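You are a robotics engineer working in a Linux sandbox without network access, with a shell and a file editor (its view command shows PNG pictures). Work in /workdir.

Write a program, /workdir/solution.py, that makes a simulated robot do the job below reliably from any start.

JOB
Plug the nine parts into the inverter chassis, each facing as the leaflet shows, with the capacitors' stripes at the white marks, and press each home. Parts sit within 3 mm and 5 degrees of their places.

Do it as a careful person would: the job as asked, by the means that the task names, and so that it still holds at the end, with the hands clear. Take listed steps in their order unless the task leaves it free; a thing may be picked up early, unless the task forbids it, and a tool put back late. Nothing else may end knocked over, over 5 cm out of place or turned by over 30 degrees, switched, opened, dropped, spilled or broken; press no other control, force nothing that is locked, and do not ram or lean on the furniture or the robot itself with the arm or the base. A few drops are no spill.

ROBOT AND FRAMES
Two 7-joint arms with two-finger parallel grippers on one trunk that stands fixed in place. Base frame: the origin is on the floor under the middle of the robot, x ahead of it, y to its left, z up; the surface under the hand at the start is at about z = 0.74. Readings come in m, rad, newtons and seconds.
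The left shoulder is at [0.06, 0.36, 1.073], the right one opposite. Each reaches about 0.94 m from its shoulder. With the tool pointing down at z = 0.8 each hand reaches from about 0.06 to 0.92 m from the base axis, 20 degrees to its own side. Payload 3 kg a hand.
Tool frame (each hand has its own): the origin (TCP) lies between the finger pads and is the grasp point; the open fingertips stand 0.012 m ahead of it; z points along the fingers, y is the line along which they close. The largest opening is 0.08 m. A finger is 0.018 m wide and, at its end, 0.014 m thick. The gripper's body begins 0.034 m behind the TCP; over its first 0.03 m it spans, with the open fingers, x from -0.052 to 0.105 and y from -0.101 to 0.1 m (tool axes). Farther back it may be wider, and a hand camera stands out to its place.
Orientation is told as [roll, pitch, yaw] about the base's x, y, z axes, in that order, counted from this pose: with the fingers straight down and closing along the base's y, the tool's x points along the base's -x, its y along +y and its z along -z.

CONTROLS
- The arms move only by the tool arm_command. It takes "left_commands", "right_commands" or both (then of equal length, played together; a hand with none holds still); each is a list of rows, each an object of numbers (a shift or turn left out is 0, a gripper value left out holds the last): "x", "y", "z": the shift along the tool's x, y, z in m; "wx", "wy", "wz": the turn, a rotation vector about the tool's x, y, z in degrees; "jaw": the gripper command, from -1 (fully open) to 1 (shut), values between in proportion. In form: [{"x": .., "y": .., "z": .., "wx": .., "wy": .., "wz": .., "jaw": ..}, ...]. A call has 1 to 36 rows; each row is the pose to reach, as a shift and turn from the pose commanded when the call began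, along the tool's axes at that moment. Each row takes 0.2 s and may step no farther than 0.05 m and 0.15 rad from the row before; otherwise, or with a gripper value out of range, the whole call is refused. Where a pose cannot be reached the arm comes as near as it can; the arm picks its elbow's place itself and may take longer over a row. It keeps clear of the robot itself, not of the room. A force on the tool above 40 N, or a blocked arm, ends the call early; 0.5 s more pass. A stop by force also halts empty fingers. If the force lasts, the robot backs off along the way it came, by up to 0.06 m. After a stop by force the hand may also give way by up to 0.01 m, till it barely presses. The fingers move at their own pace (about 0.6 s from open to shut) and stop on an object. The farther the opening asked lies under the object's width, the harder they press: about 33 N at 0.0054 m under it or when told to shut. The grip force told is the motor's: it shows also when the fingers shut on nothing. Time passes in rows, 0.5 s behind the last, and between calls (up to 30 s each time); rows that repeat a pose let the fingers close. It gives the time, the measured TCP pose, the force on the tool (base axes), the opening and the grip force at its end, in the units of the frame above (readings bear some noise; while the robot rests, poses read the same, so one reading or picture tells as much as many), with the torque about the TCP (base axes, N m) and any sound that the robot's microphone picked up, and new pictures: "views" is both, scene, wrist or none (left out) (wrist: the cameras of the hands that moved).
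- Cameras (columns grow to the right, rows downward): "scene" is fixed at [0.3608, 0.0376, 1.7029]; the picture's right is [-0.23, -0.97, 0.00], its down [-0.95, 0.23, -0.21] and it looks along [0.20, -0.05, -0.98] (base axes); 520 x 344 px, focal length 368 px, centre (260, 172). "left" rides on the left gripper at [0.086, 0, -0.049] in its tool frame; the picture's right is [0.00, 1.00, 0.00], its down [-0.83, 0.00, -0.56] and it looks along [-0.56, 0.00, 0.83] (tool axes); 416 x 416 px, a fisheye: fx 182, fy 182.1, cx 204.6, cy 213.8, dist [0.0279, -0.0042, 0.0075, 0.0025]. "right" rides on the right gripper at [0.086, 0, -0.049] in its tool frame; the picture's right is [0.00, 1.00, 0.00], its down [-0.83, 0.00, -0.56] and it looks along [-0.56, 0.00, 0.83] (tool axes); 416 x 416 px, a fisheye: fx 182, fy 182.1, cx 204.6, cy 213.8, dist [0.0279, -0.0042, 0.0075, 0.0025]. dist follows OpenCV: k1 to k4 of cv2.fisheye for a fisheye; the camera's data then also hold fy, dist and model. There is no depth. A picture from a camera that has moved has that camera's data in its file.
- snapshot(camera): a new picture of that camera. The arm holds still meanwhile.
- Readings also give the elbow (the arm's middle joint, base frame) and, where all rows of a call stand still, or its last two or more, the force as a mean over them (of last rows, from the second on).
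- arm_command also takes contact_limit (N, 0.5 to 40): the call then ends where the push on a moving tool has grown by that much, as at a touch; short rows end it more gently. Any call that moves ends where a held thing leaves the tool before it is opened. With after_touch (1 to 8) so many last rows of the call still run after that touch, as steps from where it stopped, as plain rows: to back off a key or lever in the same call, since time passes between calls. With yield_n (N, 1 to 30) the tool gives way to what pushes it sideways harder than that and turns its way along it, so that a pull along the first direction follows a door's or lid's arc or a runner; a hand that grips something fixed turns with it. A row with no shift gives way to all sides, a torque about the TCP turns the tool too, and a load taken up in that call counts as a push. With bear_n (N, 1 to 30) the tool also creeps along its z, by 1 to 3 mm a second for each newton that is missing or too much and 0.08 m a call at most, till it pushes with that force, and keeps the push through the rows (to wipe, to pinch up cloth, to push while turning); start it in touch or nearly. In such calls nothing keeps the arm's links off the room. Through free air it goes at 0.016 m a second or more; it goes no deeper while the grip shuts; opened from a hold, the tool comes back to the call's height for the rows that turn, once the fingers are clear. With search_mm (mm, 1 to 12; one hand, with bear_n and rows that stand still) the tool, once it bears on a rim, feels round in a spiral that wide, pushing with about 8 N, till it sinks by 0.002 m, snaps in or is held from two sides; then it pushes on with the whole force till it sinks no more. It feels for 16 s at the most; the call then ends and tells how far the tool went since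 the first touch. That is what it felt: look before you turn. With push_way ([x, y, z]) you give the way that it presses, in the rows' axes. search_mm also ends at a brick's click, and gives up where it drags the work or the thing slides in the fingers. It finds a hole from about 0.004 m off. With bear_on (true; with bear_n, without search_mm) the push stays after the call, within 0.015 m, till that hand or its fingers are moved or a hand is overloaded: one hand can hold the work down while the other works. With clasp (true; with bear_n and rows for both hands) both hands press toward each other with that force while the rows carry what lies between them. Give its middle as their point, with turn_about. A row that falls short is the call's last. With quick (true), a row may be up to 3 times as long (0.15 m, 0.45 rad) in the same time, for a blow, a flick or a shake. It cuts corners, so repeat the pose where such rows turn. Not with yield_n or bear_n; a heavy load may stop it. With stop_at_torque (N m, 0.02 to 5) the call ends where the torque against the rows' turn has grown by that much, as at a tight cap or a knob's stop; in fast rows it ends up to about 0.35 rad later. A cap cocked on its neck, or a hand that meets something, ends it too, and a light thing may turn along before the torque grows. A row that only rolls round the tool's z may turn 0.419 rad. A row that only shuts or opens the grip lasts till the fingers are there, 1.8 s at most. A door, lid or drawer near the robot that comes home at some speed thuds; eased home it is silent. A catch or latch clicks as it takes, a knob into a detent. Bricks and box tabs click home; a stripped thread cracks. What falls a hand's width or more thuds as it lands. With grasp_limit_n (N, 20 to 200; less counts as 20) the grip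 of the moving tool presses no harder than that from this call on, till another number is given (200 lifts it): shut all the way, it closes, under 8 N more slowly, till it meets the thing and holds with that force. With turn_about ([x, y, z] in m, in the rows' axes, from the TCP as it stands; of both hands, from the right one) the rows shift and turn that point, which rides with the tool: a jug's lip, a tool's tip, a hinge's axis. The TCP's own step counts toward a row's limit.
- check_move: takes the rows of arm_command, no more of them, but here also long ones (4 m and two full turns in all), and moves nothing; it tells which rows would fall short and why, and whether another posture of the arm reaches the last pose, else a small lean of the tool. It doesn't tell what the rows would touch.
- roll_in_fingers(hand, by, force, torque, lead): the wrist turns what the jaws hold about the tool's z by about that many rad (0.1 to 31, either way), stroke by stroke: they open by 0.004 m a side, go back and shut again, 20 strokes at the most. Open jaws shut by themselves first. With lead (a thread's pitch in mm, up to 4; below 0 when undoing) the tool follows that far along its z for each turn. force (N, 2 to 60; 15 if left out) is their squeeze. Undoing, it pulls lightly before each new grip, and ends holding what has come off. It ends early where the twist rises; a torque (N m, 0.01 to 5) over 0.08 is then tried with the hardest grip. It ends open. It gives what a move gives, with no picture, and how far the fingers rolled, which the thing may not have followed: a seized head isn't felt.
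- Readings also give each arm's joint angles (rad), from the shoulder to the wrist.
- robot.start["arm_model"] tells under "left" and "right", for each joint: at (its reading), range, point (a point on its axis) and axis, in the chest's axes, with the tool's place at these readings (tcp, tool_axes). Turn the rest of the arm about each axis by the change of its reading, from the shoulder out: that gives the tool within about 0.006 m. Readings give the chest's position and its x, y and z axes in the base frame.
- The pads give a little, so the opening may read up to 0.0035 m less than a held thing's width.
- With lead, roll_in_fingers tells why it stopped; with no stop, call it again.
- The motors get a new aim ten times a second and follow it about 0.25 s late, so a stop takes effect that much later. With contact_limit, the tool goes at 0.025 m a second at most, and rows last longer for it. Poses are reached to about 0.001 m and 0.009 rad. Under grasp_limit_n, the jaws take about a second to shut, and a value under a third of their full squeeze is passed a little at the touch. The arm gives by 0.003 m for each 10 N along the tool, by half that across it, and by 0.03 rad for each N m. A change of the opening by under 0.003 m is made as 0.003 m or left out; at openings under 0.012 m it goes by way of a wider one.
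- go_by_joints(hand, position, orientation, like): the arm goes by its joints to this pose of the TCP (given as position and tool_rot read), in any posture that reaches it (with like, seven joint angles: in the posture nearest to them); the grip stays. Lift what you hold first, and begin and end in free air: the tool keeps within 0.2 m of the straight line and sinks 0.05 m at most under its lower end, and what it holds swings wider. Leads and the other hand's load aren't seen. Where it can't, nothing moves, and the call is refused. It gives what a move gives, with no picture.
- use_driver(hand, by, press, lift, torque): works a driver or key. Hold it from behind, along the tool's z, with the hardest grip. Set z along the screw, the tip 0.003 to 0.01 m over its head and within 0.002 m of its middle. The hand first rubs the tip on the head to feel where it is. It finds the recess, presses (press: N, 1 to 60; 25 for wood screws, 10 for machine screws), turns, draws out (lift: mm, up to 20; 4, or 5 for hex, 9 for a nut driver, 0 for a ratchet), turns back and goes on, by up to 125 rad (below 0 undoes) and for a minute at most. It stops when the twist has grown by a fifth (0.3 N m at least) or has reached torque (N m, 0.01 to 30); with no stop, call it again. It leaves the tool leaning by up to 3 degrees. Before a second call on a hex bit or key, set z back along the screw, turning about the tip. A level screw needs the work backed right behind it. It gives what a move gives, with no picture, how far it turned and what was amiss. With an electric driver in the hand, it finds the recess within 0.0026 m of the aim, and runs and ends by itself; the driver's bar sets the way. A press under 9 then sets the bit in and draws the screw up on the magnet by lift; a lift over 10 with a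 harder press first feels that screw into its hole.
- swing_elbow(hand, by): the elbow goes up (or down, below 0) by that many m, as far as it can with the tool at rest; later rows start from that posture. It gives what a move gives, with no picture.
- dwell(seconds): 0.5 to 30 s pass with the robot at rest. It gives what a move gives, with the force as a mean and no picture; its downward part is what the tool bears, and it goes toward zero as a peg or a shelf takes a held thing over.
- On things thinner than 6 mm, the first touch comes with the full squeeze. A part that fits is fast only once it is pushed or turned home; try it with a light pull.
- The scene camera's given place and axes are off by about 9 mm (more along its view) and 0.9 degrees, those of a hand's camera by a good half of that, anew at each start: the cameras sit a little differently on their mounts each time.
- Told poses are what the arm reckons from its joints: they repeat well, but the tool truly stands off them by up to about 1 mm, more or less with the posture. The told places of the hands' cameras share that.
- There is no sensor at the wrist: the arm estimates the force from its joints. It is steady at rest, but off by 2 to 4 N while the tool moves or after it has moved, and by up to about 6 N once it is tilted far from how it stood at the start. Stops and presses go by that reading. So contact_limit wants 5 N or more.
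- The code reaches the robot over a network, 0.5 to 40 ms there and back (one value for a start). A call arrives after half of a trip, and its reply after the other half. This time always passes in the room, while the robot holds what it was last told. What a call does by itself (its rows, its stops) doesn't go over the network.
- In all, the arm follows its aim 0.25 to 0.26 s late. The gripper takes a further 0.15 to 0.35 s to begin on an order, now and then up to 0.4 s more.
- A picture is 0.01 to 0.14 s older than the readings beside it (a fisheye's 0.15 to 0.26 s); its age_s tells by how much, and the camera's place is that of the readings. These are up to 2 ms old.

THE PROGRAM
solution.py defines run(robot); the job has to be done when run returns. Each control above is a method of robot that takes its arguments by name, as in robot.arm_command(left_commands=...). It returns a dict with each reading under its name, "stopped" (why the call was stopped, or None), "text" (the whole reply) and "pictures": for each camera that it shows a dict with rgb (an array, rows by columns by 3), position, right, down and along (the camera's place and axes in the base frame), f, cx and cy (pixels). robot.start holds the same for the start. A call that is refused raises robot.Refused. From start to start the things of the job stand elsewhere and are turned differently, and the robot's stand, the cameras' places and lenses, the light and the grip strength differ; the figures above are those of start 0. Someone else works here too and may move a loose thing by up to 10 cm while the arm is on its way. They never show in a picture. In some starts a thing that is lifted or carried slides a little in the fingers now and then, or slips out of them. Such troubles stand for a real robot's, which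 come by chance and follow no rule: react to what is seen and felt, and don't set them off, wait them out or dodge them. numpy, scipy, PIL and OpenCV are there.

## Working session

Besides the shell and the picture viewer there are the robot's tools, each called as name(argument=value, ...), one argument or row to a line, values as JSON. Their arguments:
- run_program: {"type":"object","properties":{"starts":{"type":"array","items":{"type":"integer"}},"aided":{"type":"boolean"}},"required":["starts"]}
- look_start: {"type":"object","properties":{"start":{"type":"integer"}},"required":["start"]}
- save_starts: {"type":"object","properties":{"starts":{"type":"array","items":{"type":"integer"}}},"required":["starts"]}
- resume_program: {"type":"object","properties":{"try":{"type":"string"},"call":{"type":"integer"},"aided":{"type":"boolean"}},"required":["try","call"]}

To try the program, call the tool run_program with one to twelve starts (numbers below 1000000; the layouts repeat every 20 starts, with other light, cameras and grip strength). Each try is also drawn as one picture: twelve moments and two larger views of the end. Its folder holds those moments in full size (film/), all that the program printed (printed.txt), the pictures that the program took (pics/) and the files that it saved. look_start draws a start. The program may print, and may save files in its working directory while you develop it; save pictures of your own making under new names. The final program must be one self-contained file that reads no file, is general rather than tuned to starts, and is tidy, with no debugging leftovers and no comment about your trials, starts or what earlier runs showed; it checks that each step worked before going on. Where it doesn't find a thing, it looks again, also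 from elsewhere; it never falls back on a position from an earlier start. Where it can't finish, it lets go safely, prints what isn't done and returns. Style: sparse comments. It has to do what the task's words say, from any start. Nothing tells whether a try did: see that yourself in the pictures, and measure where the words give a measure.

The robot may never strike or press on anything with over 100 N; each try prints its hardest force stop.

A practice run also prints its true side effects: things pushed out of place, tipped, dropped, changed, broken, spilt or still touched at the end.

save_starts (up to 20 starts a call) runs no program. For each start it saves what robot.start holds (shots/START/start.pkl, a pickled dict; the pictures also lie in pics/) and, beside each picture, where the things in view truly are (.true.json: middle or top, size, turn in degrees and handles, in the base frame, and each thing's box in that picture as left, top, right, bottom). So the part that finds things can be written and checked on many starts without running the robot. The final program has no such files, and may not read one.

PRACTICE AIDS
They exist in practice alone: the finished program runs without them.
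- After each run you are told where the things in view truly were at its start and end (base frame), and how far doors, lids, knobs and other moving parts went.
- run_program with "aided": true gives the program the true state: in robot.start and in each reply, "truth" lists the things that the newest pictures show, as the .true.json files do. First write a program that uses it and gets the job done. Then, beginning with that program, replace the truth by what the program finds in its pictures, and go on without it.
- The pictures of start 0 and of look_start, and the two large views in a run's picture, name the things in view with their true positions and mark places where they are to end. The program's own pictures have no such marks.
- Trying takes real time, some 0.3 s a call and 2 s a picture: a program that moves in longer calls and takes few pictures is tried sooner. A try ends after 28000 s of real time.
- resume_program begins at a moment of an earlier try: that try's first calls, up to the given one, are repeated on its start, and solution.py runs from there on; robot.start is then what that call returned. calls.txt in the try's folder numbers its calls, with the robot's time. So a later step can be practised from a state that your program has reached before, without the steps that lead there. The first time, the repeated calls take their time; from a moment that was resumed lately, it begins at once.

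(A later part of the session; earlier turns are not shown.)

```bash
cd /workdir && cat src/a_geom.py src/b_models.py
```

```text
"""Plugs the nine parts into the inverter chassis, in the leaflet's order."""
import collections
import functools
import itertools

import cv2
import numpy as np
from scipy import ndimage
from scipy.spatial import ConvexHull
from scipy.spatial.transform import Rotation

MM = 0.001
UP = np.array([0.0, 0.0, 1.0])


# ---------------------------------------------------------------- geometry

def turn(vector):
    return Rotation.from_rotvec(vector).as_matrix()


def turn_vector(matrix):
    return Rotation.from_matrix(matrix).as_rotvec()


def about(axis, degrees):
    return turn(np.radians(degrees) * np.eye(3)["xyz".index(axis)])


def unit(v):
    return v / (np.linalg.norm(v, axis=-1, keepdims=True) + 1e-12)


def aligning(a, b):
    """The shortest turn that takes direction a to direction b."""
    axis = np.cross(a, b)
    if np.linalg.norm(axis) < 1e-6:
        axis = np.cross(a, np.eye(3)[np.argmin(abs(a))])
    return turn(unit(axis) * np.arccos(np.clip(a @ b, -1, 1)))


class Pose:
    def __init__(self, p=(0, 0, 0), R=None):
        self.p = np.array(p, float)
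        self.R = np.eye(3) if R is None else np.array(R, float)

    def __matmul__(self, other):
        return Pose(self(other.p), self.R @ other.R)

    def __call__(self, points):
        return np.asarray(points) @ self.R.T + self.p

    def local(self, points):
        return (np.asarray(points) - self.p) @ self.R

    def inverse(self):
        return Pose(-self.p @ self.R, self.R.T)

    def shifted(self, by):
        return Pose(self.p + by, self.R)

    def nudged(self, twist):
        return self @ Pose(twist[:3], turn(twist[3:]))

    def twist_to(self, other):
        return np.r_[self.local(other.p), turn_vector(self.R.T @ other.R)]

    def is_near(self, other, distance, degrees):
        twist = self.twist_to(other)
        return np.linalg.norm(twist[:3]) < distance and np.linalg.norm(twist[3:]) < np.radians(degrees)

    @property
    def yaw(self):
        return np.degrees(np.arctan2(self.R[1, 0], self.R[0, 0]))

    @property
    def tilt(self):
        return np.degrees(np.arccos(np.clip(self.R[2, 2], -1, 1)))


def flat(x, y, z, yaw=0.0):
    return Pose((x, y, z), about("z", yaw))


HALF_TURN = flat(0, 0, 0, 180)


class Prism:
    """A convex outline (mm, anticlockwise) drawn out along an axis."""

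    def __init__(self, outline, low, high, colour, axis="z"):
        outline = np.array(outline, float)
        n = len(outline)
        order = {"z": [0, 1, 2], "x": [2, 0, 1], "y": [1, 2, 0]}[axis]
        side = unit(np.roll(outline, -1, 0) - outline)
        corners = np.r_[np.c_[outline, np.full(n, low)], np.c_[outline, np.full(n, high)]]
        normals = np.r_[np.c_[side[:, 1], -side[:, 0], np.zeros(n)], [-UP, UP]]
        self.corners, self.normals, self.colour = corners[:, order] * MM, normals[:, order], colour
        self.offsets = (self.corners @ self.normals.T).max(0)
        self.centre = self.corners.mean(0)
        self.radius = np.linalg.norm(self.corners - self.centre, axis=1).max()
        i = np.arange(n)
        j = (i + 1) % n
        self.edges = np.r_[np.c_[i, j, i, np.full(n, n)], np.c_[i + n, j + n, i, np.full(n, n + 1)],
                           np.c_[j, j + n, i, j]]

    def distance(self, points):
        return (points @ self.normals.T - self.offsets).max(-1)

    def skin(self, step):
        """Points on the faces, with the normal and the area that each stands for."""
        points, normals, areas = [], [], []
        for normal, offset in zip(self.normals, self.offsets):
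            face = self.corners[abs(self.corners @ normal - offset) < 1e-7]
            u = unit(face[1] - face[0])
            axes = np.array([u, np.cross(normal, u)])
            low, span = (face @ axes.T).min(0), np.ptp(face @ axes.T, axis=0)
            count = np.maximum(1, np.round(span / step)).astype(int)
            cells = (np.indices(count).reshape(2, -1).T + 0.5) / count * span + low
            cells = cells @ axes + normal * offset
            cells = cells[self.distance(cells) < 1e-7]
            points.append(cells)
            normals.append(np.tile(normal, (len(cells), 1)))
            areas.append(np.full(len(cells), np.prod(span / count)))
        return np.concatenate(points), np.concatenate(normals), np.concatenate(areas)


def box(x0, x1, y0, y1, z0, z1, colour):
    return [Prism([(x0, y0), (x1, y0), (x1, y1), (x0, y1)], z0, z1, colour)]


def block(x, y, length, width, z0, z1, colour):
    return box(x - length / 2, x + length / 2, y - width / 2, y + width / 2, z0, z1, colour)


def circle(x, y, radius, sides):
    a = (np.arange(sides) + 0.5) * 2 * np.pi / sides
    return np.c_[x + radius * np.cos(a), y + radius * np.sin(a)]


def disc(x, y, radius, low, high, colour, axis="z", sides=24):
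    return [Prism(circle(x, y, radius, sides), low, high, colour, axis)]


def walls(outer, inner, z0, z1, colour):
    return [Prism([inner[i - 1], outer[i - 1], outer[i], inner[i]], z0, z1, colour) for i in range(len(outer))]


def frame(x, y, outer, inner, z0, z1, colour):
    signs = np.array([(-1, -1), (1, -1), (1, 1), (-1, 1)]) / 2
    return walls((x, y) + signs * outer, (x, y) + signs * inner, z0, z1, colour)


class Shape:
    def __init__(self, prisms):
        self.prisms = prisms
        self.corners = np.concatenate([p.corners for p in prisms])
        self.centres = np.array([p.centre for p in prisms])
        self.radii = np.array([p.radius for p in prisms])
        self.centre = (self.corners.min(0) + self.corners.max(0)) / 2
        self.radius = np.linalg.norm(self.corners - self.centre, axis=1).max()
        self.ends = np.concatenate([p.corners[p.edges[:, :2]] for p in prisms])
        self.sides = np.concatenate([p.normals[p.edges[:, 2:]] for p in prisms])
        self.skins = {}

    def distance(self, points):
        return np.min([p.distance(points) for p in self.prisms], axis=0)

    def skin(self, step):
        """Outer surface as points, normals, areas and colours."""
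        if step not in self.skins:
            parts = [p.skin(step) + (p.colour,) for p in self.prisms]
            points, normals, areas = (np.concatenate([s[k] for s in parts]) for k in range(3))
            colours = np.concatenate([np.full(len(s[0]), s[3]) for s in parts])
            bare = self.distance(points + normals * 2e-5) > 0
            self.skins[step] = points[bare], normals[bare], areas[bare], colours[bare]
        return self.skins[step]


def cast(bodies, origin, rays):
    """First hits of rays on (shape, pose) bodies: depth, body, colour and normal."""
    count = len(rays)
    depth, which = np.full(count, 9.0), np.full(count, -1)
    colour, normal = np.zeros(count, int), np.zeros((count, 3))
    for k, (shape, pose) in enumerate(bodies):
        o, d = pose.local(origin), rays @ pose.R
        to = shape.centres - o
        along = to @ d.T
        reach = ((to ** 2).sum(1) - shape.radii ** 2)[:, None]
        near = (reach < 0) | ((along > 0) & (along ** 2 > reach))
        for i in np.flatnonzero(near.any(1)):
            prism, some = shape.prisms[i], np.flatnonzero(near[i])
            slope = d[some] @ prism.normals.T + 1e-15
            t = (prism.offsets - prism.normals @ o) / slope
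            entries = np.where(slope < 0, t, -9.0)
            enter = entries.max(1)
            hit = (enter > 0) & (enter < np.where(slope > 0, t, 9.0).min(1)) & (enter < depth[some])
            some = some[hit]
            depth[some], which[some], colour[some] = enter[hit], k, prism.colour
            normal[some] = prism.normals[entries[hit].argmax(1)] @ pose.R.T
    return depth, which, colour, normal


# ---------------------------------------------------------------- the things and the hand (sizes in mm)

HAND, TABLE, TRAY, PINK, BOARD, BLACK, WHITE, METAL, COPPER, GREEN, ORANGE, YELLOW, BLUE, RED = range(14)
# Each colour in full light, then the range of its saturation and of its brightness in shade and glare.
PALETTE, SATURATIONS, LIGHTS = np.split(np.array([
    (150, 150, 145, 0.02, 0.10, 50, 230), (150, 178, 160, 0.10, 0.145, 55, 205), (62, 62, 62, -0.02, 0.02, 26, 105),
    (210, 155, 155, 0.20, 0.35, 42, 220), (30, 90, 50, 0.12, 0.85, 32, 170), (55, 55, 53, 0.00, 0.08, 8, 90),
    (225, 222, 208, 0.02, 0.12, 85, 290), (170, 168, 158, -0.04, 0.12, 70, 290), (190, 130, 70, 0.30, 0.85, 15, 170),
    (75, 165, 95, 0.38, 0.90, 28, 170), (195, 102, 36, 0.70, 1.35, 30, 180), (205, 163, 24, 0.70, 1.10, 45, 180),
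    (40, 60, 110, 0.20, 0.75, 25, 130), (120, 22, 18, 0.70, 1.55, 20, 90)]), [3, 5], axis=1)
TABLE_TOP = 0.74
BOARD_TOP = TABLE_TOP + 40.7 * MM


def clips(x, y, outer, inner, gap, z0, z1, colour):
    prisms = []
    for k in (-1, 1):
        prisms += block(x + k * (outer[0] + inner[0]) / 4, y, (outer[0] - inner[0]) / 2, outer[1], z0, z1, colour)
        for j in (-1, 1):
            prisms += block(x + k * (inner[0] + gap) / 4, y + j * (outer[1] + inner[1]) / 4,
                            (inner[0] - gap) / 2, (outer[1] - inner[1]) / 2, z0, z1, colour)
    return prisms


def capacitor_socket(x, y):
    return (walls(circle(x, y, 21.3, 24), circle(x, y, 18.1, 24), 0, 15, BLACK)
            + frame(x, y, (21, 31), (3.2, 14), 0, 6, BLACK) + box(x - 5.1, x + 5.1, y - 21.7, y - 18.8, 2, 15.3, WHITE))


def tray(nests):
    return Shape(block(0, 0, 179, 199, 0, 5, TRAY) + frame(0, 0, (180, 200), (175.6, 195.6), 0, 11, TRAY) + nests)


CHASSIS = Shape(
    block(0, 0, 230, 150, -1.6, 0, BOARD) + block(0, 0, 226, 146, -40.7, -1.6, METAL)
    + frame(34, 48, (30, 22), (20.6, 12.6), 0, 8, BLACK) + frame(-8, -50, (38.7, 13.7), (32.5, 7), 0, 8, BLACK)
    + frame(8, -2, (42.7, 11), (36.5, 4.8), 0, 8, BLACK) + frame(74, -2, (42.7, 11), (36.5, 4.8), 0, 8, BLACK)
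    + frame(88, 48, (35.4, 15), (29.4, 8.6), 0, 9, ORANGE) + frame(-88, -52, (25.2, 14.8), (19.2, 8.6), 0, 9, GREEN)
    + capacitor_socket(-82, 46) + capacitor_socket(-24, 46)
    + block(-72, -6, 56, 19.6, 0, 4.6, BLACK) + clips(-72, -6, (56, 19.6), (51.6, 15.2), 30, 4.6, 15, COPPER)
    + sum((block(56 + 14 * k, -50, 10, 15, 0, 4, BLACK) for k in range(4)), []))
MODULE_TRAY = tray(
    frame(-40, 60, (37.5, 29), (22, 14), 5, 14.7, PINK) + frame(40, 60, (45.6, 25), (30, 10), 5, 14.7, PINK)
    + frame(-40, 0, (53, 21.5), (37, 6), 5, 14.7, PINK) + frame(40, 0, (53, 21.5), (37, 6), 5, 14.7, PINK)
    + frame(0, -60, (49.3, 24), (33.3, 8.3), 5, 14.7, PINK))
CAPACITOR_TRAY = tray(
    frame(-38, 50, (19.3, 29.3), (3.5, 15), 5, 12, PINK) + frame(38, 50, (19.3, 29.3), (3.5, 15), 5, 12, PINK)
    + frame(-42, -45, (35.7, 25.9), (19.4, 8.8), 5, 15, PINK)
    + block(30, -46, 58.5, 22.5, 5, 13.2, PINK) + clips(30, -46, (58.5, 22.5), (54, 15), 31.2, 13.2, 18, PINK))
BENCH = Shape(block(0, 0, 4000, 4000, -10, 0, TABLE)), flat(0.5, 0, TABLE_TOP)


def pinches(axes, x0, x1, y0, y1, z0, z1, azimuth=0):
    """A box that can be gripped along each of these axes, as its frame with y across the fingers and its size."""
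    frames = {"x": about("z", -90), "y": np.eye(3), "z": about("x", 90)}
    low, high = np.array([x0, y0, z0]), np.array([x1, y1, z1])
    return [(Pose((low + high) / 2 * MM, about("z", azimuth) @ frames[axis]), abs((high - low) @ frames[axis]).round(2))
            for axis in axes]


class Kind:
    """A sort of part.

    Marks tell the front of a shape that is alike both ways round: their xs, y and z, the way up and down
    to the plain face, and their least contrast.
    """

    def __init__(self, prisms, colour, holds, marks=None):
        self.shape, self.colour, self.holds, self.marks = Shape(prisms), colour, holds, marks
        points, _, areas, _ = self.shape.skin(3 * MM)
        middle = np.average(points, axis=0, weights=areas)
        planes = ConvexHull(self.shape.corners).equations
        normals, heights = planes[:, :3], -planes[:, :3] @ middle - planes[:, 3]
        self.half_turns = [Pose(middle - about(axis, 180) @ middle, about(axis, 180)) for axis in "xyz"]
        self.rests, self.steady = [], []
        for down in normals[np.argsort(normals[:, 2])]:
            if any(-rest[2] @ down > 0.995 for rest in self.rests):
                continue
            rest = aligning(-down, UP)
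            plumbs = np.r_[[-UP], np.c_[circle(0, 0, 0.1, 8), -np.ones(8)]] @ rest
            stays = normals[(plumbs @ normals.T / heights).argmax(1)] @ down > 0.999
            if stays[0] or down[2] < -0.999:
                self.rests.append(rest)
            if stays.all():
                self.steady.append(rest)


def terminal_block(poles, length, plug, colour):
    prisms = block(0, 0, length, 15.7, 8.3, 28.3, colour) + block(0, 0, plug, 8.2, 0, 8.3, colour)
    places = (np.arange(poles) - (poles - 1) / 2) * 10.2
    for x in places:
        prisms += disc(x, 0, 3.2, 28.3, 28.4, METAL, sides=10) + box(x - 3, x + 3, -7.95, -7.85, 13, 21, BLACK)
    return Kind(prisms, colour, pinches("yx", -length / 2, length / 2, -8, 8, 8, 28),
                (np.r_[places - 1.5, places, places + 1.5], 8, 17, 6, 0.13))


def stripe(radius, half_angle, z0, z1):
    a = np.radians(np.linspace(-half_angle, half_angle, 5) - 90)
    return [Prism(radius * np.c_[np.cos(a), np.sin(a)], z0, z1, WHITE)]


FUSE = Kind(disc(0, 0, 7, -13.8, 13.8, WHITE, "x", 16) + disc(0, 0, 7, 13.8, 25.5, METAL, "x", 16)
            + disc(0, 0, 7, -25.5, -13.8, METAL, "x", 16), WHITE, pinches("y", -13, 13, -6.6, 6.6, -4.5, 0.5))
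GREEN_BLOCK = terminal_block(2, 22, 18.8, GREEN)
ORANGE_BLOCK = terminal_block(3, 32.2, 29, ORANGE)
MODULE = Kind(block(0, 0, 56, 32, 12.7, 14.4, BLUE) + block(0, 0, 32, 6.7, 0, 7, BLACK)
              + block(0, 0, 40, 13.5, 7, 12.7, BLACK) + box(-16.8, 8.6, -10.7, 10.7, 14.4, 25, METAL)
              + box(17.9, 25.8, -6.9, 6.9, 14.4, 20.4, WHITE), BLUE,
              pinches("y", -16.5, 8.5, -10.9, 10.9, 14.5, 25) + pinches("xy", -28, 28, -16, 16, 10, 16))
CARD = Kind(box(-21.8, 21.8, 3.3, 4.9, 13.3, 47.2, RED) + block(0, 0, 36, 4.4, 0, 7.4, BLACK)
            + block(0, 0, 43.8, 9.8, 7.4, 13.3, BLACK) + box(-18.8, 2.8, -6, 3.3, 31.6, 45, BLACK)
            + box(6.6, 17.5, -0.8, 3.3, 34.6, 42.2, WHITE) + box(-3.7, 8.8, 2, 3.3, 18.9, 22.2, BLACK), RED,
            pinches("y", -18.8, 2.8, -6, 4.9, 31.6, 45) + pinches("x", -21.8, 21.8, 1.1, 7.1, 13, 47)
            + pinches("x", -21.8, 21.8, -4.9, 4.9, 7, 14) + pinches("z", -18, 2.8, -5, 2.2, 0, 45))
RELAY = Kind(block(0, 0, 28.4, 21.4, 7.4, 40.7, YELLOW) + block(-9, 0, 2, 12, 0, 7.4, COPPER)
             + block(9, 0, 2, 12, 0, 7.4, COPPER), YELLOW,
             pinches("yx", -14.25, 14.25, -10.8, 10.8, 8, 41), (range(-10, 11), 10.8, 26.3, 4, 0.045))
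CAPACITOR = Kind(disc(0, 0, 17.3, 5, 49.8, BLUE) + disc(0, 0, 12.1, 49.8, 50.2, METAL)
                 + block(0, -5, 2.5, 2.5, 0, 5, METAL) + block(0, 5, 2.5, 2.5, 0, 5, METAL)
                 + stripe(17.55, 24.4, 12.1, 47.8) + box(-5.6, 5.6, -16.4, -12.5, 49.8, 50.3, WHITE), BLUE,
                 [pinches("y", -4, 4, -17.3, 17.3, 5, 50, azimuth)[0] for azimuth in range(0, 180, 15)])

# In the leaflet's order: name, kind, tray, place in the tray, place on the chassis.
LEAFLET = [
    ("fuse", FUSE, CAPACITOR_TRAY, (30, -46, 19.7), (-72, -6, 11.7)),
    ("green terminal block", GREEN_BLOCK, CAPACITOR_TRAY, (-42, -45, 7), (-88, -52, 0.7)),
    ("orange terminal block", ORANGE_BLOCK, MODULE_TRAY, (40, 60, 7), (88, 48, 0.7)),
    ("control module", MODULE, MODULE_TRAY, (0, -60, 7), (-8, -50, 0.7)),
    ("first driver card", CARD, MODULE_TRAY, (-40, 0, 7), (8, -2, 0.7)),
    ("second driver card", CARD, MODULE_TRAY, (40, 0, 7), (74, -2, 0.7)),
    ("relay", RELAY, MODULE_TRAY, (-40, 60, 7), (34, 48, 0.7)),
    ("first capacitor", CAPACITOR, CAPACITOR_TRAY, (38, 50, 7), (-82, 46, 0.7)),
    ("second capacitor", CAPACITOR, CAPACITOR_TRAY, (-38, 50, 7), (-24, 46, 0.7))]


def fingers(opening, extra=0.0):
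    prisms = []
    for k in (1, -1):
        for half, outline in ((9, [(0, -6), (13.5, -6), (13.5, 12), (0, 12)]),
                              (10.5, [(9, -36), (26, -36), (26, -27), (13.5, -6), (4, -6)])):
            outline = np.array(outline, float)
            outline += np.sign(outline - outline.mean(0)) * extra + (opening / MM / 2, 0)
            prisms.append(Prism((outline * (k, 1))[::k], -half - extra, half + extra, HAND, "x"))
    return prisms


PALM = block(0, 0, 60, 210, -100, -32, HAND)
HOUSING = Shape([Prism([(-115, -31), (-34, -20), (-34, 20), (-115, 31)], -103, 103, HAND, "y"),
                 Prism([(-100, 25), (-88, 25), (-46, 84), (-46, 98), (-68, 112), (-86, 92)], -14, 14, HAND, "y")]
                + box(-54, -20, -17, 17, -80, -44, HAND) + disc(0, 0, 48, -200, -110, HAND, sides=8))
```

```bash
cd /workdir && cat src/c_vision.py
```

```text
# ---------------------------------------------------------------- pictures

class View:
    """One picture, with the camera's told pose and a correction of it."""

    def __init__(self, picture, mount, hand):
        u, _, vt = np.linalg.svd(np.c_[picture["right"], picture["down"], picture["along"]])
        self.told, self.mount, self.own = Pose(picture["position"], u @ vt), mount, np.zeros(6)
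        self.focal = np.array([picture["f"], picture["fy"]])
        self.middle = np.array([picture["cx"], picture["cy"]], float)
        self.bend = np.array(picture["dist"], float)
        self.rgb = np.array(picture["rgb"], np.float32)
        self.hand = hand

    @property
    def pose(self):
        return self.told.nudged(self.mount + self.own)

    def stretch(self, angle):
        square = angle * angle
        k1, k2, k3, k4 = self.bend.tolist()
        return 1 + square * (k1 + square * (k2 + square * (k3 + square * k4)))

    def image_of(self, q):
        r = np.hypot(q[..., 0], q[..., 1]) + 1e-12
        angle = np.minimum(np.arctan2(r, q[..., 2]), 1.5)
        return self.middle + self.focal * q[..., :2] * (angle * self.stretch(angle) / r)[..., None]

    def project(self, points):
        return self.image_of(self.pose.local(points))

    def rays(self, pixels):
        m = (pixels - self.middle) / self.focal
        r = angle = np.linalg.norm(m, axis=-1) + 1e-12
        for _ in range(6):
            angle = r / self.stretch(np.minimum(angle, 1.3))
        return np.c_[m * (np.sin(angle) / r)[:, None], np.cos(angle)] @ self.pose.R.T

    def covers(self, pixels):
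        size = np.array(self.rgb.shape[1::-1])
        return np.linalg.norm(pixels - size / 2, axis=-1) < size[0] / 2 - 8

    def read(self, pixels, how=cv2.INTER_LINEAR):
        listed = pixels.reshape(-1, 2).astype(np.float32)
        rows = np.resize(listed, (len(listed) // 1024 + 1, 1024, 2))
        values = cv2.remap(self.rgb, rows, None, how, borderMode=cv2.BORDER_REPLICATE)
        return values.reshape(-1, 3)[:len(listed)].reshape(pixels.shape[:-1] + (3,))

    def balance(self, bodies):
        """Scales the colours so that the bare table has its palette colour."""
        pixels = np.mgrid[:self.rgb.shape[1]:7, :self.rgb.shape[0]:7].reshape(2, -1).T.astype(float)
        rays = self.rays(pixels)
        depth, _, colour, _ = cast(bodies + [self.hand], self.pose.p, rays)
        x, y, _ = (self.pose.p + rays * depth[:, None]).T
        samples = self.read(pixels[(colour == TABLE) & self.covers(pixels) & (x > 0.25) & (x < 0.78) & (abs(y) < 0.7)])
        if len(samples) > 20:
            tints = unit(samples)
            misfit = np.linalg.norm(tints - np.median(tints, axis=0), axis=1)
            self.rgb *= PALETTE[TABLE] / np.median(samples[misfit <= np.median(misfit)], axis=0)
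        return self


# ---------------------------------------------------------------- searching by colour

HUES = np.array([[0.707, -0.707, 0.0], [0.408, 0.408, -0.816]]).T


def colour_fit(rgb):
    """Log likelihood of each palette colour, in sun or shade."""
    def beyond(value, low, high):
        return value - np.clip(value, low, high)

    light = np.maximum(rgb.mean(-1, keepdims=True), 0) + 6
    chroma, hues = np.linalg.norm(PALETTE @ HUES, axis=1), unit(PALETTE @ HUES + 1e-6)
    along, across = rgb @ HUES @ hues.T / light, rgb @ HUES @ (hues[:, ::-1] * (1, -1)).T / light
    grain = 0.012 + 0.04 * SATURATIONS[:, 1] + 1.3 / light
    misfit = ((beyond(along, *SATURATIONS.T) / grain) ** 2 + (across / grain) ** 2
              + (beyond(np.log(light), *np.log(LIGHTS.T)) / 0.2) ** 2
              + (beyond(along * light, -99, 1.2 * chroma + 12) / 8) ** 2)
    volume = (np.ptp(SATURATIONS, axis=1) + 2.5 * grain) * 2.5 * grain * (np.ptp(np.log(LIGHTS), axis=1) + 0.5)
    fits = np.log(np.exp(-0.5 * misfit) / volume + 0.25)
    fits[..., BLACK] = fits[..., [BLACK, TRAY]].max(-1)
    return fits


class Evidence:
    """How much better each colour explains the pixels round a place than the known bodies do."""

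    def __init__(self, view, bodies, centre, radius, most=110):
        self.view, self.camera = view, view.pose
        half = min(1.3 * view.focal[0] * radius / np.linalg.norm(centre - self.camera.p), 208)
        self.size = min(most, int(2 * half) + 2)
        self.step = 2 * half / self.size
        self.corner = np.clip(view.project(centre), half, 416 - half) - half
        pixels = self.corner + np.indices((self.size, self.size)).transpose(1, 2, 0) * self.step
        self.rays = view.rays(pixels.reshape(-1, 2))
        self.depth, _, self.colour, _ = cast(bodies + [view.hand], self.camera.p, self.rays)
        fits, nearby = colour_fit(view.read(pixels)), self.nearby(self.colour)
        gain = np.clip(fits - np.where(nearby, fits, -9).max(2, keepdims=True), -3, 3)
        blind = nearby[..., HAND] | ~view.covers(pixels)
        blind[[0, -1]] = blind[:, [0, -1]] = True
        gain[blind] = 0
        self.gain, self.blind = gain.reshape(-1, len(PALETTE)), blind.ravel()

    def nearby(self, colour):
        return ndimage.maximum_filter(colour.reshape(self.size, -1, 1) == np.arange(len(PALETTE)), (3, 3, 1))

    def cells(self, q):
        cell = np.clip((self.view.image_of(q) - self.corner) / self.step + 0.5, 0, self.size - 1).astype(int)
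        return cell[..., 0] * self.size + cell[..., 1]

    def score(self, skin, places, turns):
        """Summed gain of a coloured skin at each of many poses."""
        points, normals, areas, colours = skin
        places, turns = np.float32(self.camera.local(places)), np.float32(turns.transpose(0, 2, 1) @ self.camera.R)
        q = np.float32(points) @ turns + places[:, None]
        distance = np.sqrt(np.einsum("npk,npk->np", q, q))
        shown = np.maximum(-np.einsum("npk,npk->np", np.float32(normals) @ turns, q), 0) / distance ** 3
        cells = self.cells(q)
        shown *= self.depth[cells] > distance - 2 * MM
        return (shown * self.gain[cells, colours]) @ areas * self.view.focal[0] ** 2

    def gains(self, shape, pose, blurred=False):
        """The gain of each pixel that a body at this pose would fill; if blurred, with any colour next to it."""
        depth, _, colour, _ = cast([(shape, pose)], self.camera.p, self.rays)
        filled = (depth < 9) & (depth < self.depth + MM) & ~self.blind
        if blurred:
            nearby = self.nearby(np.where(filled, colour, self.colour)).reshape(self.gain.shape)
            return np.where(nearby, self.gain, -3).max(1)[filled] * self.step ** 2
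        return self.gain[filled, colour[filled]] * self.step ** 2


def climb(evidence, skin, poses, spread, axes=np.eye(3), keep=5, rounds=8):
    """The best few unlike poses among those given, improved by random steps along the axes, with their scores."""
    middle = skin[0].mean(0)
    skin = (skin[0] - middle,) + skin[1:]

    def judge(places, turns):
        some = 200000 // len(skin[0])
        return np.concatenate([sum(e.score(skin, places[k:k + some], turns[k:k + some]) for e in evidence)
                               for k in range(0, len(places), some)])

    places, turns = poses[0] + poses[1] @ middle, poses[1]
    scores, found = judge(places, turns), []
    dice = np.random.default_rng(0)
    while len(found) < keep and scores.max() > -np.inf:
        place, facing = places[scores.argmax()], turns[scores.argmax()]
        scores[((turns * facing).sum((1, 2)) > 2.6) & (np.linalg.norm(places - place, axis=1) < 0.05)] = -np.inf
        for k in range(rounds):
            steps = dice.normal(size=(48, 6)) * spread * 0.75 ** k * (dice.random((48, 6)) < 0.7)
            steps[0] = 0
            tried = place + steps[:, :3] @ axes.T, turn(steps[:, 3:] @ axes.T) @ facing
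            merits = judge(*tried)
            place, facing = (t[merits.argmax()] for t in tried)
        found.append((merits.max(), Pose(place - facing @ middle, facing)))
    return sorted(found, key=lambda f: -f[0])


# ---------------------------------------------------------------- fitting models to edges

def shaded(colour, normal):
    return PALETTE[colour] * (0.55 + 0.45 * np.clip(normal[:, 2:], -0.4, 1))


class Edges:
    """Points on the edges of a body that a view should show, and where it does show them."""

    def __init__(self, view, shape, pose, others, spacing):
        camera = view.pose
        facing = np.einsum("esk,ek->es", shape.sides, pose.local(camera.p) - shape.ends[:, 0]) > 0
        sharp = (shape.sides[:, 0] * shape.sides[:, 1]).sum(1) < 0.75
        used = np.flatnonzero((facing[:, 0] != facing[:, 1]) | (facing.all(1) & sharp))
        ends = view.project(pose(shape.ends[used]))
        count = (np.linalg.norm(ends[:, 1] - ends[:, 0], axis=1) / spacing + 0.5).astype(int)
        edge = np.repeat(used, count)
        share = (np.arange(len(edge)) - np.repeat(np.cumsum(count) - count, count) + 0.5) / np.repeat(count, count)
        run = shape.ends[edge, 1] - shape.ends[edge, 0]
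        points = shape.ends[edge, 0] + run * share[:, None]
        world = pose(points)
        pixels = view.project(world)
        along = unit(view.project(pose(points + run * 1e-3)) - pixels)
        across = along[:, ::-1] * (1, -1)
        distance = np.linalg.norm(world - camera.p, axis=1)

        bodies = [(shape, pose)] + others + [view.hand]
        steps = np.array([-0.15, 0.15, -1.6, 1.6])[:, None, None]
        hits = cast(bodies, camera.p, view.rays((pixels + steps * across).reshape(-1, 2)))
        depth, which, colour = (h.reshape(4, -1) for h in hits[:3])
        tone = shaded(hits[2], hits[3]).reshape(4, -1, 3)
        keep = view.covers(pixels) & (depth[:2] > distance - 0.8 * MM).all(0) & (which[:2] == 0).any(0)
        keep &= (colour != HAND).all(0) & (which >= 0).all(0)
        keep &= np.linalg.norm(tone[1] - tone[0], axis=1) > 18
        uneven = np.where(np.linalg.norm(unit(tone[1]) - unit(tone[0]), axis=1) > 0.12, 1.4, 1)[:, None]
        contrasts = np.stack([tone[1] * k - tone[0] / k for k in (1, uneven, 1 / uneven)], axis=1)
        crowded = (abs(tone[2:] - tone[:2]).max((0, 2)) > 25)
        self.trust = np.where(colour[0] == colour[1], 0.4, 1.0)[keep] * np.where(crowded, 0.25, 1.0)[keep]
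        self.view, self.points, self.contrasts = view, points[keep], contrasts[keep]
        self.edge, self.share = edge[keep], share[keep]  # DEV
        self.along, self.across = along[keep], across[keep]
        self.outward = (self.slopes(pose)[0][:, :3] * (self.points - shape.centre)).sum(1)

    def search(self, pose, reach):
        """Finds each edge across its line; where the hues differ, either side may be in sun or in shade."""
        view = self.view
        pixels = view.project(pose(self.points))
        steps = np.arange(-reach - 1, reach + 1.01, 0.5)
        line = pixels[:, None] + steps[:, None] * self.across[:, None]
        profile = sum(view.read(line + k * self.along[:, None], how=cv2.INTER_CUBIC) for k in (-1, 0, 1)) / 3
        change = profile[:, 2:] - profile[:, :-2]
        slope = unit(self.contrasts) @ change.transpose(0, 2, 1)
        before, here, after = slope[..., :-2], slope[..., 1:-1], slope[..., 2:]
        likeness = here / (np.linalg.norm(change[:, None, 1:-1], axis=3) + 2)
        merit = np.sqrt(np.maximum(here, 0)) * likeness ** 2 * np.exp(-0.5 * (steps[2:-2] / reach) ** 2)
        merit *= ((here >= before) & (here > after)) * np.array([[1], [0.7], [0.7]])
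        peak = (np.arange(len(merit)),) + np.unravel_index(merit.reshape(len(merit), -1).argmax(1), merit.shape[1:])
        bulge = np.minimum(before[peak] - 2 * here[peak] + after[peak], -1e-6)
        offset = steps[2:-2][peak[2]] + np.clip(0.25 * (before[peak] - after[peak]) / bulge, -0.3, 0.3)
        self.found = pixels + offset[:, None] * self.across
        contrast = self.contrasts[peak[:2]]
        self.strength = np.clip(here[peak] / (3 + 0.08 * np.linalg.norm(contrast, axis=1)), 0, 1) ** 2 * (merit[peak] > 0)
        self.swelling = np.c_[np.sign(contrast.sum(1)), self.outward]

    def misses(self, pose):
        return ((self.view.project(pose(self.points)) - self.found) * self.across).sum(1)

    def slopes(self, pose):
        """Change of the misses with a twist of the body and with one of the camera."""
        camera = self.view.pose
        q = camera.local(pose(self.points))
        base = self.view.image_of(q)
        g = np.stack([((self.view.image_of(q + e * 1e-6) - base) * self.across).sum(1) for e in np.eye(3)], 1) * 1e6
        h = g @ camera.R.T @ pose.R
        return np.c_[h, np.cross(self.points, h)], -np.c_[g, np.cross(q, g)]

    def weights(self, misses, scale):
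        return self.trust * self.strength / (1 + (misses / scale) ** 2) ** 2


def spreads(shift, degrees):
    return np.r_[np.broadcast_to(shift, 3) * MM, np.radians(np.broadcast_to(degrees, 3))] + 1e-7


def fit(shape, start, views, others, spread, reaches, axes=None, roll=0.0, calibrate=False):
    """The share of a body's edges that the views show at the best pose near start, and that pose.

    The spread tells how far the pose may be off, along the body's axes or the given ones, and roll how
    many degrees more about its own z. Glare and errors of size are allowed for. To calibrate, the views'
    mount and own poses are corrected as well.
    """
    small = shape.radius < 0.06
    frame_turn = np.kron(np.eye(2), np.eye(3) if axes is None else axes.T @ start.R)
    belief = np.r_[spread, 0.5, 0.015 if small else 1e-4]
    if calibrate:
        belief = np.r_[belief, spreads((5, 5, 9), 0.6), np.tile(spreads(0.4, 0.06), len(views))]
    stiffness = np.diag(belief ** -2)
    stiffness[:6, :6] = np.linalg.inv(frame_turn.T * spread ** 2 @ frame_turn + np.diag(spreads(0, UP * roll) ** 2))
    pose, swell, support = start, np.zeros(2), 0.0
    for reach in reaches:
        edges = [Edges(view, shape, pose, others, 2.0 if small else 4.0) for view in views]
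        seen = [(k, e) for k, e in enumerate(edges) if len(e.points) > 2]
        if not seen:
            return 0.0, start
        for _, e in seen:
            e.search(pose, reach)
        for scale in (0.7, 0.5):
            state = np.r_[start.twist_to(pose), swell]
            if calibrate:
                state = np.r_[state, views[0].mount, np.concatenate([view.own for view in views])]
            normal, pull = stiffness.copy(), -stiffness @ state
            for k, e in seen:
                misses = e.misses(pose) + e.swelling @ swell
                slopes = np.zeros((len(misses), len(state)))
                slopes[:, :6], camera = e.slopes(pose)
                slopes[:, 6:8] = e.swelling
                if calibrate:
                    slopes[:, 8:14] = slopes[:, 14 + 6 * k:20 + 6 * k] = camera
                weights = e.weights(misses, reach * scale) / 0.7 ** 2
                normal += slopes.T @ (slopes * weights[:, None])
                pull -= slopes.T @ (weights * misses)
            step = np.linalg.solve(normal, pull)
            pose, swell = pose.nudged(step[:6]), swell + step[6:8]
            if calibrate:
                views[0].mount += step[8:14]
                for view, own in zip(views, step[14:].reshape(-1, 6)):
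                    view.own += own
        support = (sum(e.weights(e.misses(pose) + e.swelling @ swell, 1.5).sum() for _, e in seen)
                   / (sum(e.trust.sum() for _, e in seen) + 3))
    return support, pose
```

```bash
cd /workdir && cat src/d_scene.py
```

```text
# ---------------------------------------------------------------- what stands where

AREA_CORNER, AREA_SIZE, CELL = np.array([0.14, -0.8]), np.array([0.96, 1.7]), 4 * MM
GRID = AREA_CORNER + (np.indices((AREA_SIZE / CELL).round().astype(int)).transpose(1, 2, 0) + 0.5) * CELL


def outline_points(prisms, step):
    ends = Shape(prisms).ends
    return np.concatenate([np.linspace(a, b, int(np.linalg.norm(b - a) / step) + 2) for a, b in ends])


# One finger, with the strip that its tip sweeps as it closes.
FINGER_POINTS = np.unique(outline_points(fingers(0)[:2] + block(0, 0, 18, 10, 11.9, 12, HAND), 3 * MM).round(4), axis=0)
HOUSING_POINTS = np.r_[outline_points(HOUSING.prisms, 12 * MM), HOUSING.skin(14 * MM)[0]]
HOUSING_POINTS = HOUSING_POINTS[(HOUSING_POINTS[:, 2] > -0.07) | (np.arange(len(HOUSING_POINTS)) % 4 == 0)]


class Relief:
    """The height of everything on the table, by the millimetre."""

    def __init__(self, bodies, clutter=0.0):
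        self.exact = cv2.resize(np.full(GRID.shape[:2], TABLE_TOP + clutter, np.float32), None, fx=CELL / MM, fy=CELL / MM)
        known = np.zeros_like(self.exact)
        for corners in sorted((pose(p.corners) for shape, pose in bodies for p in shape.prisms),
                              key=lambda c: c[:, 2].max()):
            cv2.fillConvexPoly(known, cv2.convexHull(np.int32(self.cells(corners)[:, ::-1])), corners[:, 2].max())
        self.exact = np.maximum(self.exact, known)
        self.near, self.wide = (cv2.dilate(self.exact, np.ones((n, n), np.uint8)) for n in (3, 15))

    def cells(self, points):
        return np.clip((points[..., :2] - AREA_CORNER) / MM, 0, np.array(self.exact.shape) - 1).astype(int)

    def gaps(self, heights, points):
        cells = self.cells(points)
        return (points[..., 2] - heights[cells[..., 0], cells[..., 1]]).min(-1)

    def clearance(self, places, turns, openings):
        """How far the hand stays above everything at each of many poses."""
        found = []
        for k in range(0, len(places), 400):
            p, across = places[k:k + 400, None], turns[k:k + 400].transpose(0, 2, 1)
            finger = FINGER_POINTS + openings[k:k + 400, None, None] * (0, 0.5, 0)
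            found.append(np.min([self.gaps(self.near, p + finger @ across),
                                 self.gaps(self.near, p + finger * (1, -1, 1) @ across),
                                 self.gaps(self.wide, p + HOUSING_POINTS @ across) - MM], axis=0))
        return np.concatenate(found + [[]])


class Thing:
    """Something whose seat is its pose on a base: a tray, the chassis, a hand or nothing."""

    def __init__(self, name, shape, colour):
        self.name, self.shape, self.colour = name, shape, colour
        self.base = self.seat = None
        self.last_seen, self.ruled_out, self.missing = np.array([0.5, 0.0, TABLE_TOP]), [], False

    @property
    def known(self):
        return self.seat is not None and (not isinstance(self.base, Thing) or self.base.known)

    @property
    def pose(self):
        return self.seat if self.base is None else self.base.pose @ self.seat

    @property
    def centre(self):
        return self.pose(self.shape.centre)

    def put(self, pose, base=None):
        self.base, self.seat = base, pose if base is None else base.pose.inverse() @ pose

    def lose(self):
        if self.known:
            self.last_seen, self.ruled_out = self.centre, []
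        self.base = self.seat = None


class Part(Thing):
    def __init__(self, name, kind, holder, nest, socket):
        super().__init__(name, kind.shape, kind.colour)
        self.kind, self.holder = kind, holder
        self.nest, self.socket = Pose(np.array(nest) * MM), Pose(np.array(socket) * MM)
        self.base, self.seat = holder, self.nest
        self.undisturbed, self.pressed = True, False
        self.width, self.failed_grasps, self.stages = 0.0, [], collections.Counter()
        self.steps = self.reseats = self.vain_pulls = 0

    @property
    def held(self):
        return isinstance(self.base, Arm)

    def put(self, pose, base=None):
        """The fuse is alike all round and at both ends, so it is kept in the attitude nearest to upright."""
        if self.kind is FUSE and not isinstance(base, Arm) and abs(pose.R[2, 0]) < 0.9:
            along = pose.R[:, 0] * (-1 if base is not None and pose.R[:, 0] @ base.pose.R[:, 0] < 0 else 1)
            across = unit(np.cross(UP, along))
            pose = Pose(pose.p, np.c_[along, across, np.cross(along, across)])
        super().put(pose, base)


def spun(centres, turns, offsets, yaws, middle):
    """Poses with their middle at each centre and offset, in each attitude and at each yaw."""
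    shifts = np.array([(x, y, 0) for x in offsets for y in offsets]) * MM
    spots = (np.reshape(centres, (-1, 1, 3)) + shifts).reshape(-1, 3)
    turns = (turn(np.radians(yaws)[:, None] * UP)[:, None] @ np.array(turns)).reshape(-1, 3, 3)
    return (spots[:, None] - turns @ middle).reshape(-1, 3), np.tile(turns, (len(spots), 1, 1))


def best(scored):
    return max(scored, key=lambda entry: entry[0])


class Scene:
    def __init__(self):
        self.chassis = Thing("chassis", CHASSIS, BOARD)
        trays = {CAPACITOR_TRAY: Thing("capacitor tray", CAPACITOR_TRAY, TRAY),
                 MODULE_TRAY: Thing("module tray", MODULE_TRAY, TRAY)}
        self.trays = list(trays.values())
        self.bases = [self.chassis] + self.trays
        self.parts = [Part(name, kind, trays[shape], nest, socket) for name, kind, shape, nest, socket in LEAFLET]
        self.clutter = np.zeros(GRID.shape[:2], np.float32)

    def bodies(self, *without):
        return [(t.shape, t.pose) for t in self.bases + self.parts if t.known and t not in without] + [BENCH]

    def relief(self, *without):
        return Relief(self.bodies(*without)[:-1], self.clutter)

    def load(self, base):
        return [part for part in self.parts if part.base is base]

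    def base_under(self, place):
        for base in self.bases:
            if base.known and (abs(base.pose.local(place)) < base.shape.corners.max(0))[:2].all():
                return base
        return None

    def map_clutter(self, views):
        """Takes each large patch that no view shows as table for an obstacle, rising from its edge."""
        bodies, spots = self.bodies(), np.c_[GRID.reshape(-1, 2), np.full(GRID.size // 2, TABLE_TOP)]
        bare = Relief(bodies[:-1]).wide[2::4, 2::4].ravel() > TABLE_TOP + MM
        for view in views:
            pixels = view.project(spots)
            fits = colour_fit(view.read(pixels))
            bare |= (view.covers(pixels) & (np.linalg.norm(spots - view.pose.p, axis=1) < 0.6)
                     & (fits[:, TABLE] > fits[:, [HAND, WHITE, METAL]].max(1) + 2))
        covered = ~ndimage.binary_opening(bare.reshape(self.clutter.shape), np.ones((5, 5)))
        covered = ndimage.binary_opening(covered, np.ones((17, 17)))
        inside = ndimage.distance_transform_edt(covered) * CELL
        self.clutter = np.float32(np.clip(1.5 * inside - 0.03, 0.02, 0.28) * covered)

    def seeds(self, views, colours, heights, blur, count):
        """Places at these heights where the views show these colours and nothing known explains them."""
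        bodies, spots = self.bodies(), np.dstack([GRID, heights + 0 * self.clutter])
        total = np.zeros(self.clutter.shape)
        for view in views:
            e = Evidence(view, bodies, view.pose(UP * 0.1), 1.0, 170)
            q = e.camera.local(spots)
            cells, distance = e.cells(q), np.linalg.norm(q, axis=2)
            total += np.maximum(e.gain[:, colours].max(1), -1)[cells] * (e.depth[cells] > distance) / distance
        likely = np.where(self.clutter > 0, 0.25, 1) * (self.clutter < 0.05) * (abs(GRID[..., 0] - 0.58) < 0.32)
        total = ndimage.gaussian_filter(total * likely, blur / CELL)
        peaks = (total == ndimage.maximum_filter(total, int(4 * blur / CELL) + 3)) & (total > 0)
        return list(spots[peaks][np.argsort(-total[peaks])[:count]])

    def base_seeds(self, base, views):
        colours, level = ([BOARD], BOARD_TOP) if base is self.chassis else ([TRAY, PINK], TABLE_TOP)
        return [seed - 6 * MM * UP for seed in self.seeds(views, colours, level + 6 * MM, 0.04, 2)]

    def part_seeds(self, part, views):
        return self.seeds(views, [part.colour], self.relief().exact[2::4, 2::4] + 8 * MM, 6 * MM, 4)

    def presence(self, thing, pose, views):
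        """From -1 to 1: how well the colours in the views bear out a thing at this pose."""
        bodies, shape = self.bodies(thing), thing.shape
        gains = np.concatenate([Evidence(view, bodies, pose(shape.centre), shape.radius, 60).gains(shape, pose, True)
                                for view in views] + [[]])
        return gains.sum() / (abs(gains).sum() + 60)

    def match_base(self, base, views, centre, yaws=range(0, 360, 9), rise=0):
        """The best score and pose for the chassis or a tray, level and near the centre."""
        bodies = self.bodies(base, *self.load(base))
        evidence = [Evidence(view, bodies, centre, 0.17, 150) for view in views]
        skins = [base.shape.skin(7 * MM)]
        for part in self.load(base):
            points, normals, areas, colours = part.shape.skin(12 * MM)
            skins.append((part.seat(points), normals @ part.seat.R.T, areas, colours))
        skin = [np.concatenate(column) for column in zip(*skins)]
        skin = tuple(column[skin[1][:, 2] > 0.5] for column in skin)
        poses = spun(centre, [np.eye(3)], range(-24, 25, 12), yaws, np.zeros(3))
        return climb(evidence, skin, poses, spreads((8, 8, rise), (0, 0, 4)), keep=6, rounds=12)[0]

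    def match_part(self, part, views, centre):
        """The best score and pose for a part near the centre, however it lies."""
        bodies, shape = self.bodies(part), part.shape
        views = sorted(views, key=lambda view: np.linalg.norm(view.pose.p - centre))[:3]
        evidence = [Evidence(view, bodies, centre, shape.radius + 0.025, 90) for view in views]
        places, turns = spun(centre, part.kind.rests, (-9, -3, 3, 9), np.arange(0, 360, 20), shape.centre)
        relief = Relief(bodies[:-1])
        points = shape.skin(8 * MM)[0]
        places[:, 2] -= relief.gaps(relief.exact, places[:, None] + points @ turns.transpose(0, 2, 1))
        starts = [pose for _, pose in climb(evidence, shape.skin(5 * MM), (places, turns), spreads(3, 9), keep=20)[:8]]
        seats = [base.pose @ seat @ flat(0, 0, 0, yaw) for yaw in (0, 180)
                 for base, seat in ((part.holder, part.nest), (self.chassis, part.socket)) if base.known]

        def judged(start):
            support, pose = fit(shape, start, views, bodies, spreads(3, 10), (5, 4, 3, 2, 1.5))
            return sum(e.gains(shape, pose).sum() for e in evidence) * (0.5 + support), pose

        found = list(map(judged, starts + [seat for seat in seats if np.linalg.norm(seat(shape.centre) - centre) < 0.03]))
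        found += [judged(best(found)[1] @ half_turn) for half_turn in part.kind.half_turns]
        note("match", part.name, [(round(s), round(p.yaw), round(p.tilt)) for s, p in found])  # DEV
        return best(found)

    def calibrate(self, views):
        """Corrects the chassis' pose and the camera mount that the views share; true if the views agree."""
        chassis, bodies = self.chassis, self.bodies(self.chassis)
        for _ in range(3):
            supports = []
            for view in views:
                view.own = np.zeros(6)
                rough = self.match_base(chassis, [view], chassis.pose.p, [chassis.pose.yaw], rise=8)[1]
                support, seen = best(fit(CHASSIS, start, [view], bodies, spreads(6, 0.7), (10, 7, 5, 3, 2))
                                     for start in (chassis.pose, rough))
                view.own = view.told.twist_to(chassis.pose @ seen.inverse() @ view.pose) - view.mount
                supports.append(support)
            good = [view for view, support in zip(views, supports) if support >= 0.68 * max(supports)]
            start = flat(*chassis.pose.p[:2], BOARD_TOP, chassis.pose.yaw)
            support, pose = fit(CHASSIS, start, good, bodies, spreads((9, 9, 0.3), (0.05, 0.05, 4)), (3, 3, 2, 1.5),
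                                calibrate=True)
            note("calibrate", support, np.round(supports, 2), views[0].mount, pose.p, pose.yaw, max(np.linalg.norm(view.own[:3]) for view in good) * 1000)  # DEV
            chassis.put(pose)
            if len(good) == len(views):
                break
        return len(good) > 3 and support > 0.45 and max(np.linalg.norm(view.own[:3]) for view in good) < 3 * MM

    def confirm(self, thing, views, starts, spread, leeway=0.0, roll=0.0):
        """Fits a thing from each start, the first preferred, and puts it there if the views bear it out."""
        found = []
        for start in starts:
            thing.put(start, thing.base)
            support, pose = fit(thing.shape, start, views, self.bodies(thing), spread,
                                (7, 5, 3, 2, 1.5) if found else (4, 3, 2, 1.5), np.eye(3), roll)
            found.append((support - 0.06 * bool(found), support, pose))
        _, support, pose = best(found)
        thing.put(pose, thing.base)
        presence = self.presence(thing, pose, views)
        note("track", thing.name, support, presence, starts[0].twist_to(pose), "other" if pose is not found[0][2] else "")  # DEV
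        if thing in self.bases:
            needed = 0.45 if presence > 0.4 else 0.52
        else:
            needed = max(0.56, 0.8 - presence)
        if support + leeway <= needed:
            thing.put(starts[0], thing.base)
        return support + leeway > needed

    def track_base(self, base, views, leeway=0.0):
        """Corrects the pose of the chassis or a tray; false if it isn't near where it was."""
        start = flat(*base.pose.p[:2], BOARD_TOP if base is self.chassis else TABLE_TOP, base.pose.yaw)
        rough = self.match_base(base, views, start.p, [start.yaw])[1]
        return self.confirm(base, views, [start, rough], spreads((3, 3, 0.7), (0.15, 0.15, 2)), leeway)

    def track_part(self, part, views, leeway=0.0):
        """Corrects the pose of a part; false if it isn't near where it was."""
        shape, bodies = part.shape, self.bodies(part)
        evidence = [Evidence(view, bodies, part.centre, shape.radius + 0.02, 90) for view in views]
        roll = 15 if part.kind is CAPACITOR and part.pose.tilt > 45 else 0
        turns = [part.pose.R @ about("z", k * roll) for k in (range(-3, 4) if roll else [0])]
        poses = spun(part.centre, turns, range(-12, 13, 4), (-15, 0, 15), shape.centre)
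        rough = climb(evidence, shape.skin(4 * MM), poses, spreads((2, 2, 0), (0, 0, 6)), keep=1)[0][1]
        if part.undisturbed:
            spread = spreads((1.0, 1.0, 0.3), 0.4)
        else:
            spread = spreads((1.5, 1.5, 1.0 if part.base is self.chassis else 0.5), (1.2, 1.2, 3))
        beside = [part.pose.shifted(np.r_[way, 0]) for way in circle(0, 0, 5 * MM, 4)]
        return self.confirm(part, views, [part.pose, rough] + beside, spread, leeway, roll)

    def faces_away(self, part, views):
        """True if the views put the marks of a part's front on its back."""
        (xs, y, z, gap, faint), vote = part.kind.marks, 0.0
        tint = unit(PALETTE[part.colour] - PALETTE[part.colour].mean() / 2)
        for view, side in itertools.product(views, (-1, 1)):
            face = part.pose(MM * np.array([[(x, side * y, z + k) for x in xs] for k in range(-gap - 2, gap + 3)]))
            to = (face - view.pose.p).reshape(-1, 3)
            if (cast(self.bodies() + [view.hand], view.pose.p, unit(to))[0] > np.linalg.norm(to, axis=1)).all():
                pixels = view.project(face)
                lines = np.log(np.maximum(view.read(pixels).mean(1) @ tint, 0) + 4)
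                dark = (np.minimum(lines[:5], lines[-5:]) - lines[gap:gap + 5]).max()
                area = cv2.contourArea(cv2.convexHull(np.float32(pixels.reshape(-1, 2))))
                vote += side * np.clip(dark - faint, -faint, faint) * area
                note("ink", part.name, side, dark, area)  # DEV
        return vote > 0

    def identify(self, part, views):
        """Finds how a part lies where it is supposed to be; false, and the part unknown, if it isn't there."""
        pose = self.match_part(part, views, part.centre)[1]
        part.put(pose, self.base_under(pose(part.shape.centre)))
        if not self.confirm(part, views, [part.pose], spreads(1, 3), 0.06):
            part.base = part.seat = None
            return False
        if part.kind.marks and self.faces_away(part, views):
            note("EVENT flipped", part.name)  # DEV
            part.seat = part.seat @ HALF_TURN
        part.undisturbed = False
        self.clutter[(np.linalg.norm(GRID - part.centre[:2], axis=2) < 0.06) & (self.clutter < 0.05)] = 0
        return True

    def track_held(self, part, view):
        """Finds where a part sits in the fingers now; it can have turned between the pads or slid, mostly down."""
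        tool, bodies, shape = part.base.pose, self.bodies(part), part.shape
        evidence = Evidence(view, bodies, part.centre, shape.radius + 0.015, 130)
        slides = [tool @ Pose(np.array([x, 0, z]) * MM, about("y", angle)) @ part.seat
                  for x in range(-8, 9, 4) for z in range(-4, 17, 4) for angle in range(-40, 41, 10)]
        poses = np.array([pose.p for pose in slides]), np.array([pose.R for pose in slides])
        climbed = climb([evidence], shape.skin(4 * MM), poses, spreads((2, 0, 2), (0, 5, 0)), tool.R, keep=2)
        starts = [(part.pose, 0.8, 1.5)] + [(part.pose.shifted(-drop * MM * UP), 1.5, 4) for drop in (2, 5, 8)]
        found = []
        for start, shift, degrees in starts + [(pose, 3, 6) for _, pose in climbed]:
            support, pose = fit(shape, start, [view], bodies, spreads((shift, 0.5, shift), (0.4, degrees, 0.4)),
                                (4, 3, 2, 1.5), tool.R, 1.5 if part.kind is CAPACITOR else 0)
            aside = np.linalg.norm((pose(part.pose.local(tool.p)) - tool.p)[:2]) / MM
            doubt = 0.08 * bool(found) + 0.12 * (not pose.is_near(part.pose, 14 * MM, 10))
            found.append((support - doubt - np.clip(0.04 * (aside - 2), 0, 0.25), pose))
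        note("held", part.name, *[f"{s:.2f} " + fmt(tool.twist_to(p @ part.seat.inverse())) for s, p in [best(found), found[0]]], np.round([f[0] for f in found], 2))  # DEV
        part.put(best(found)[1], part.base)
```

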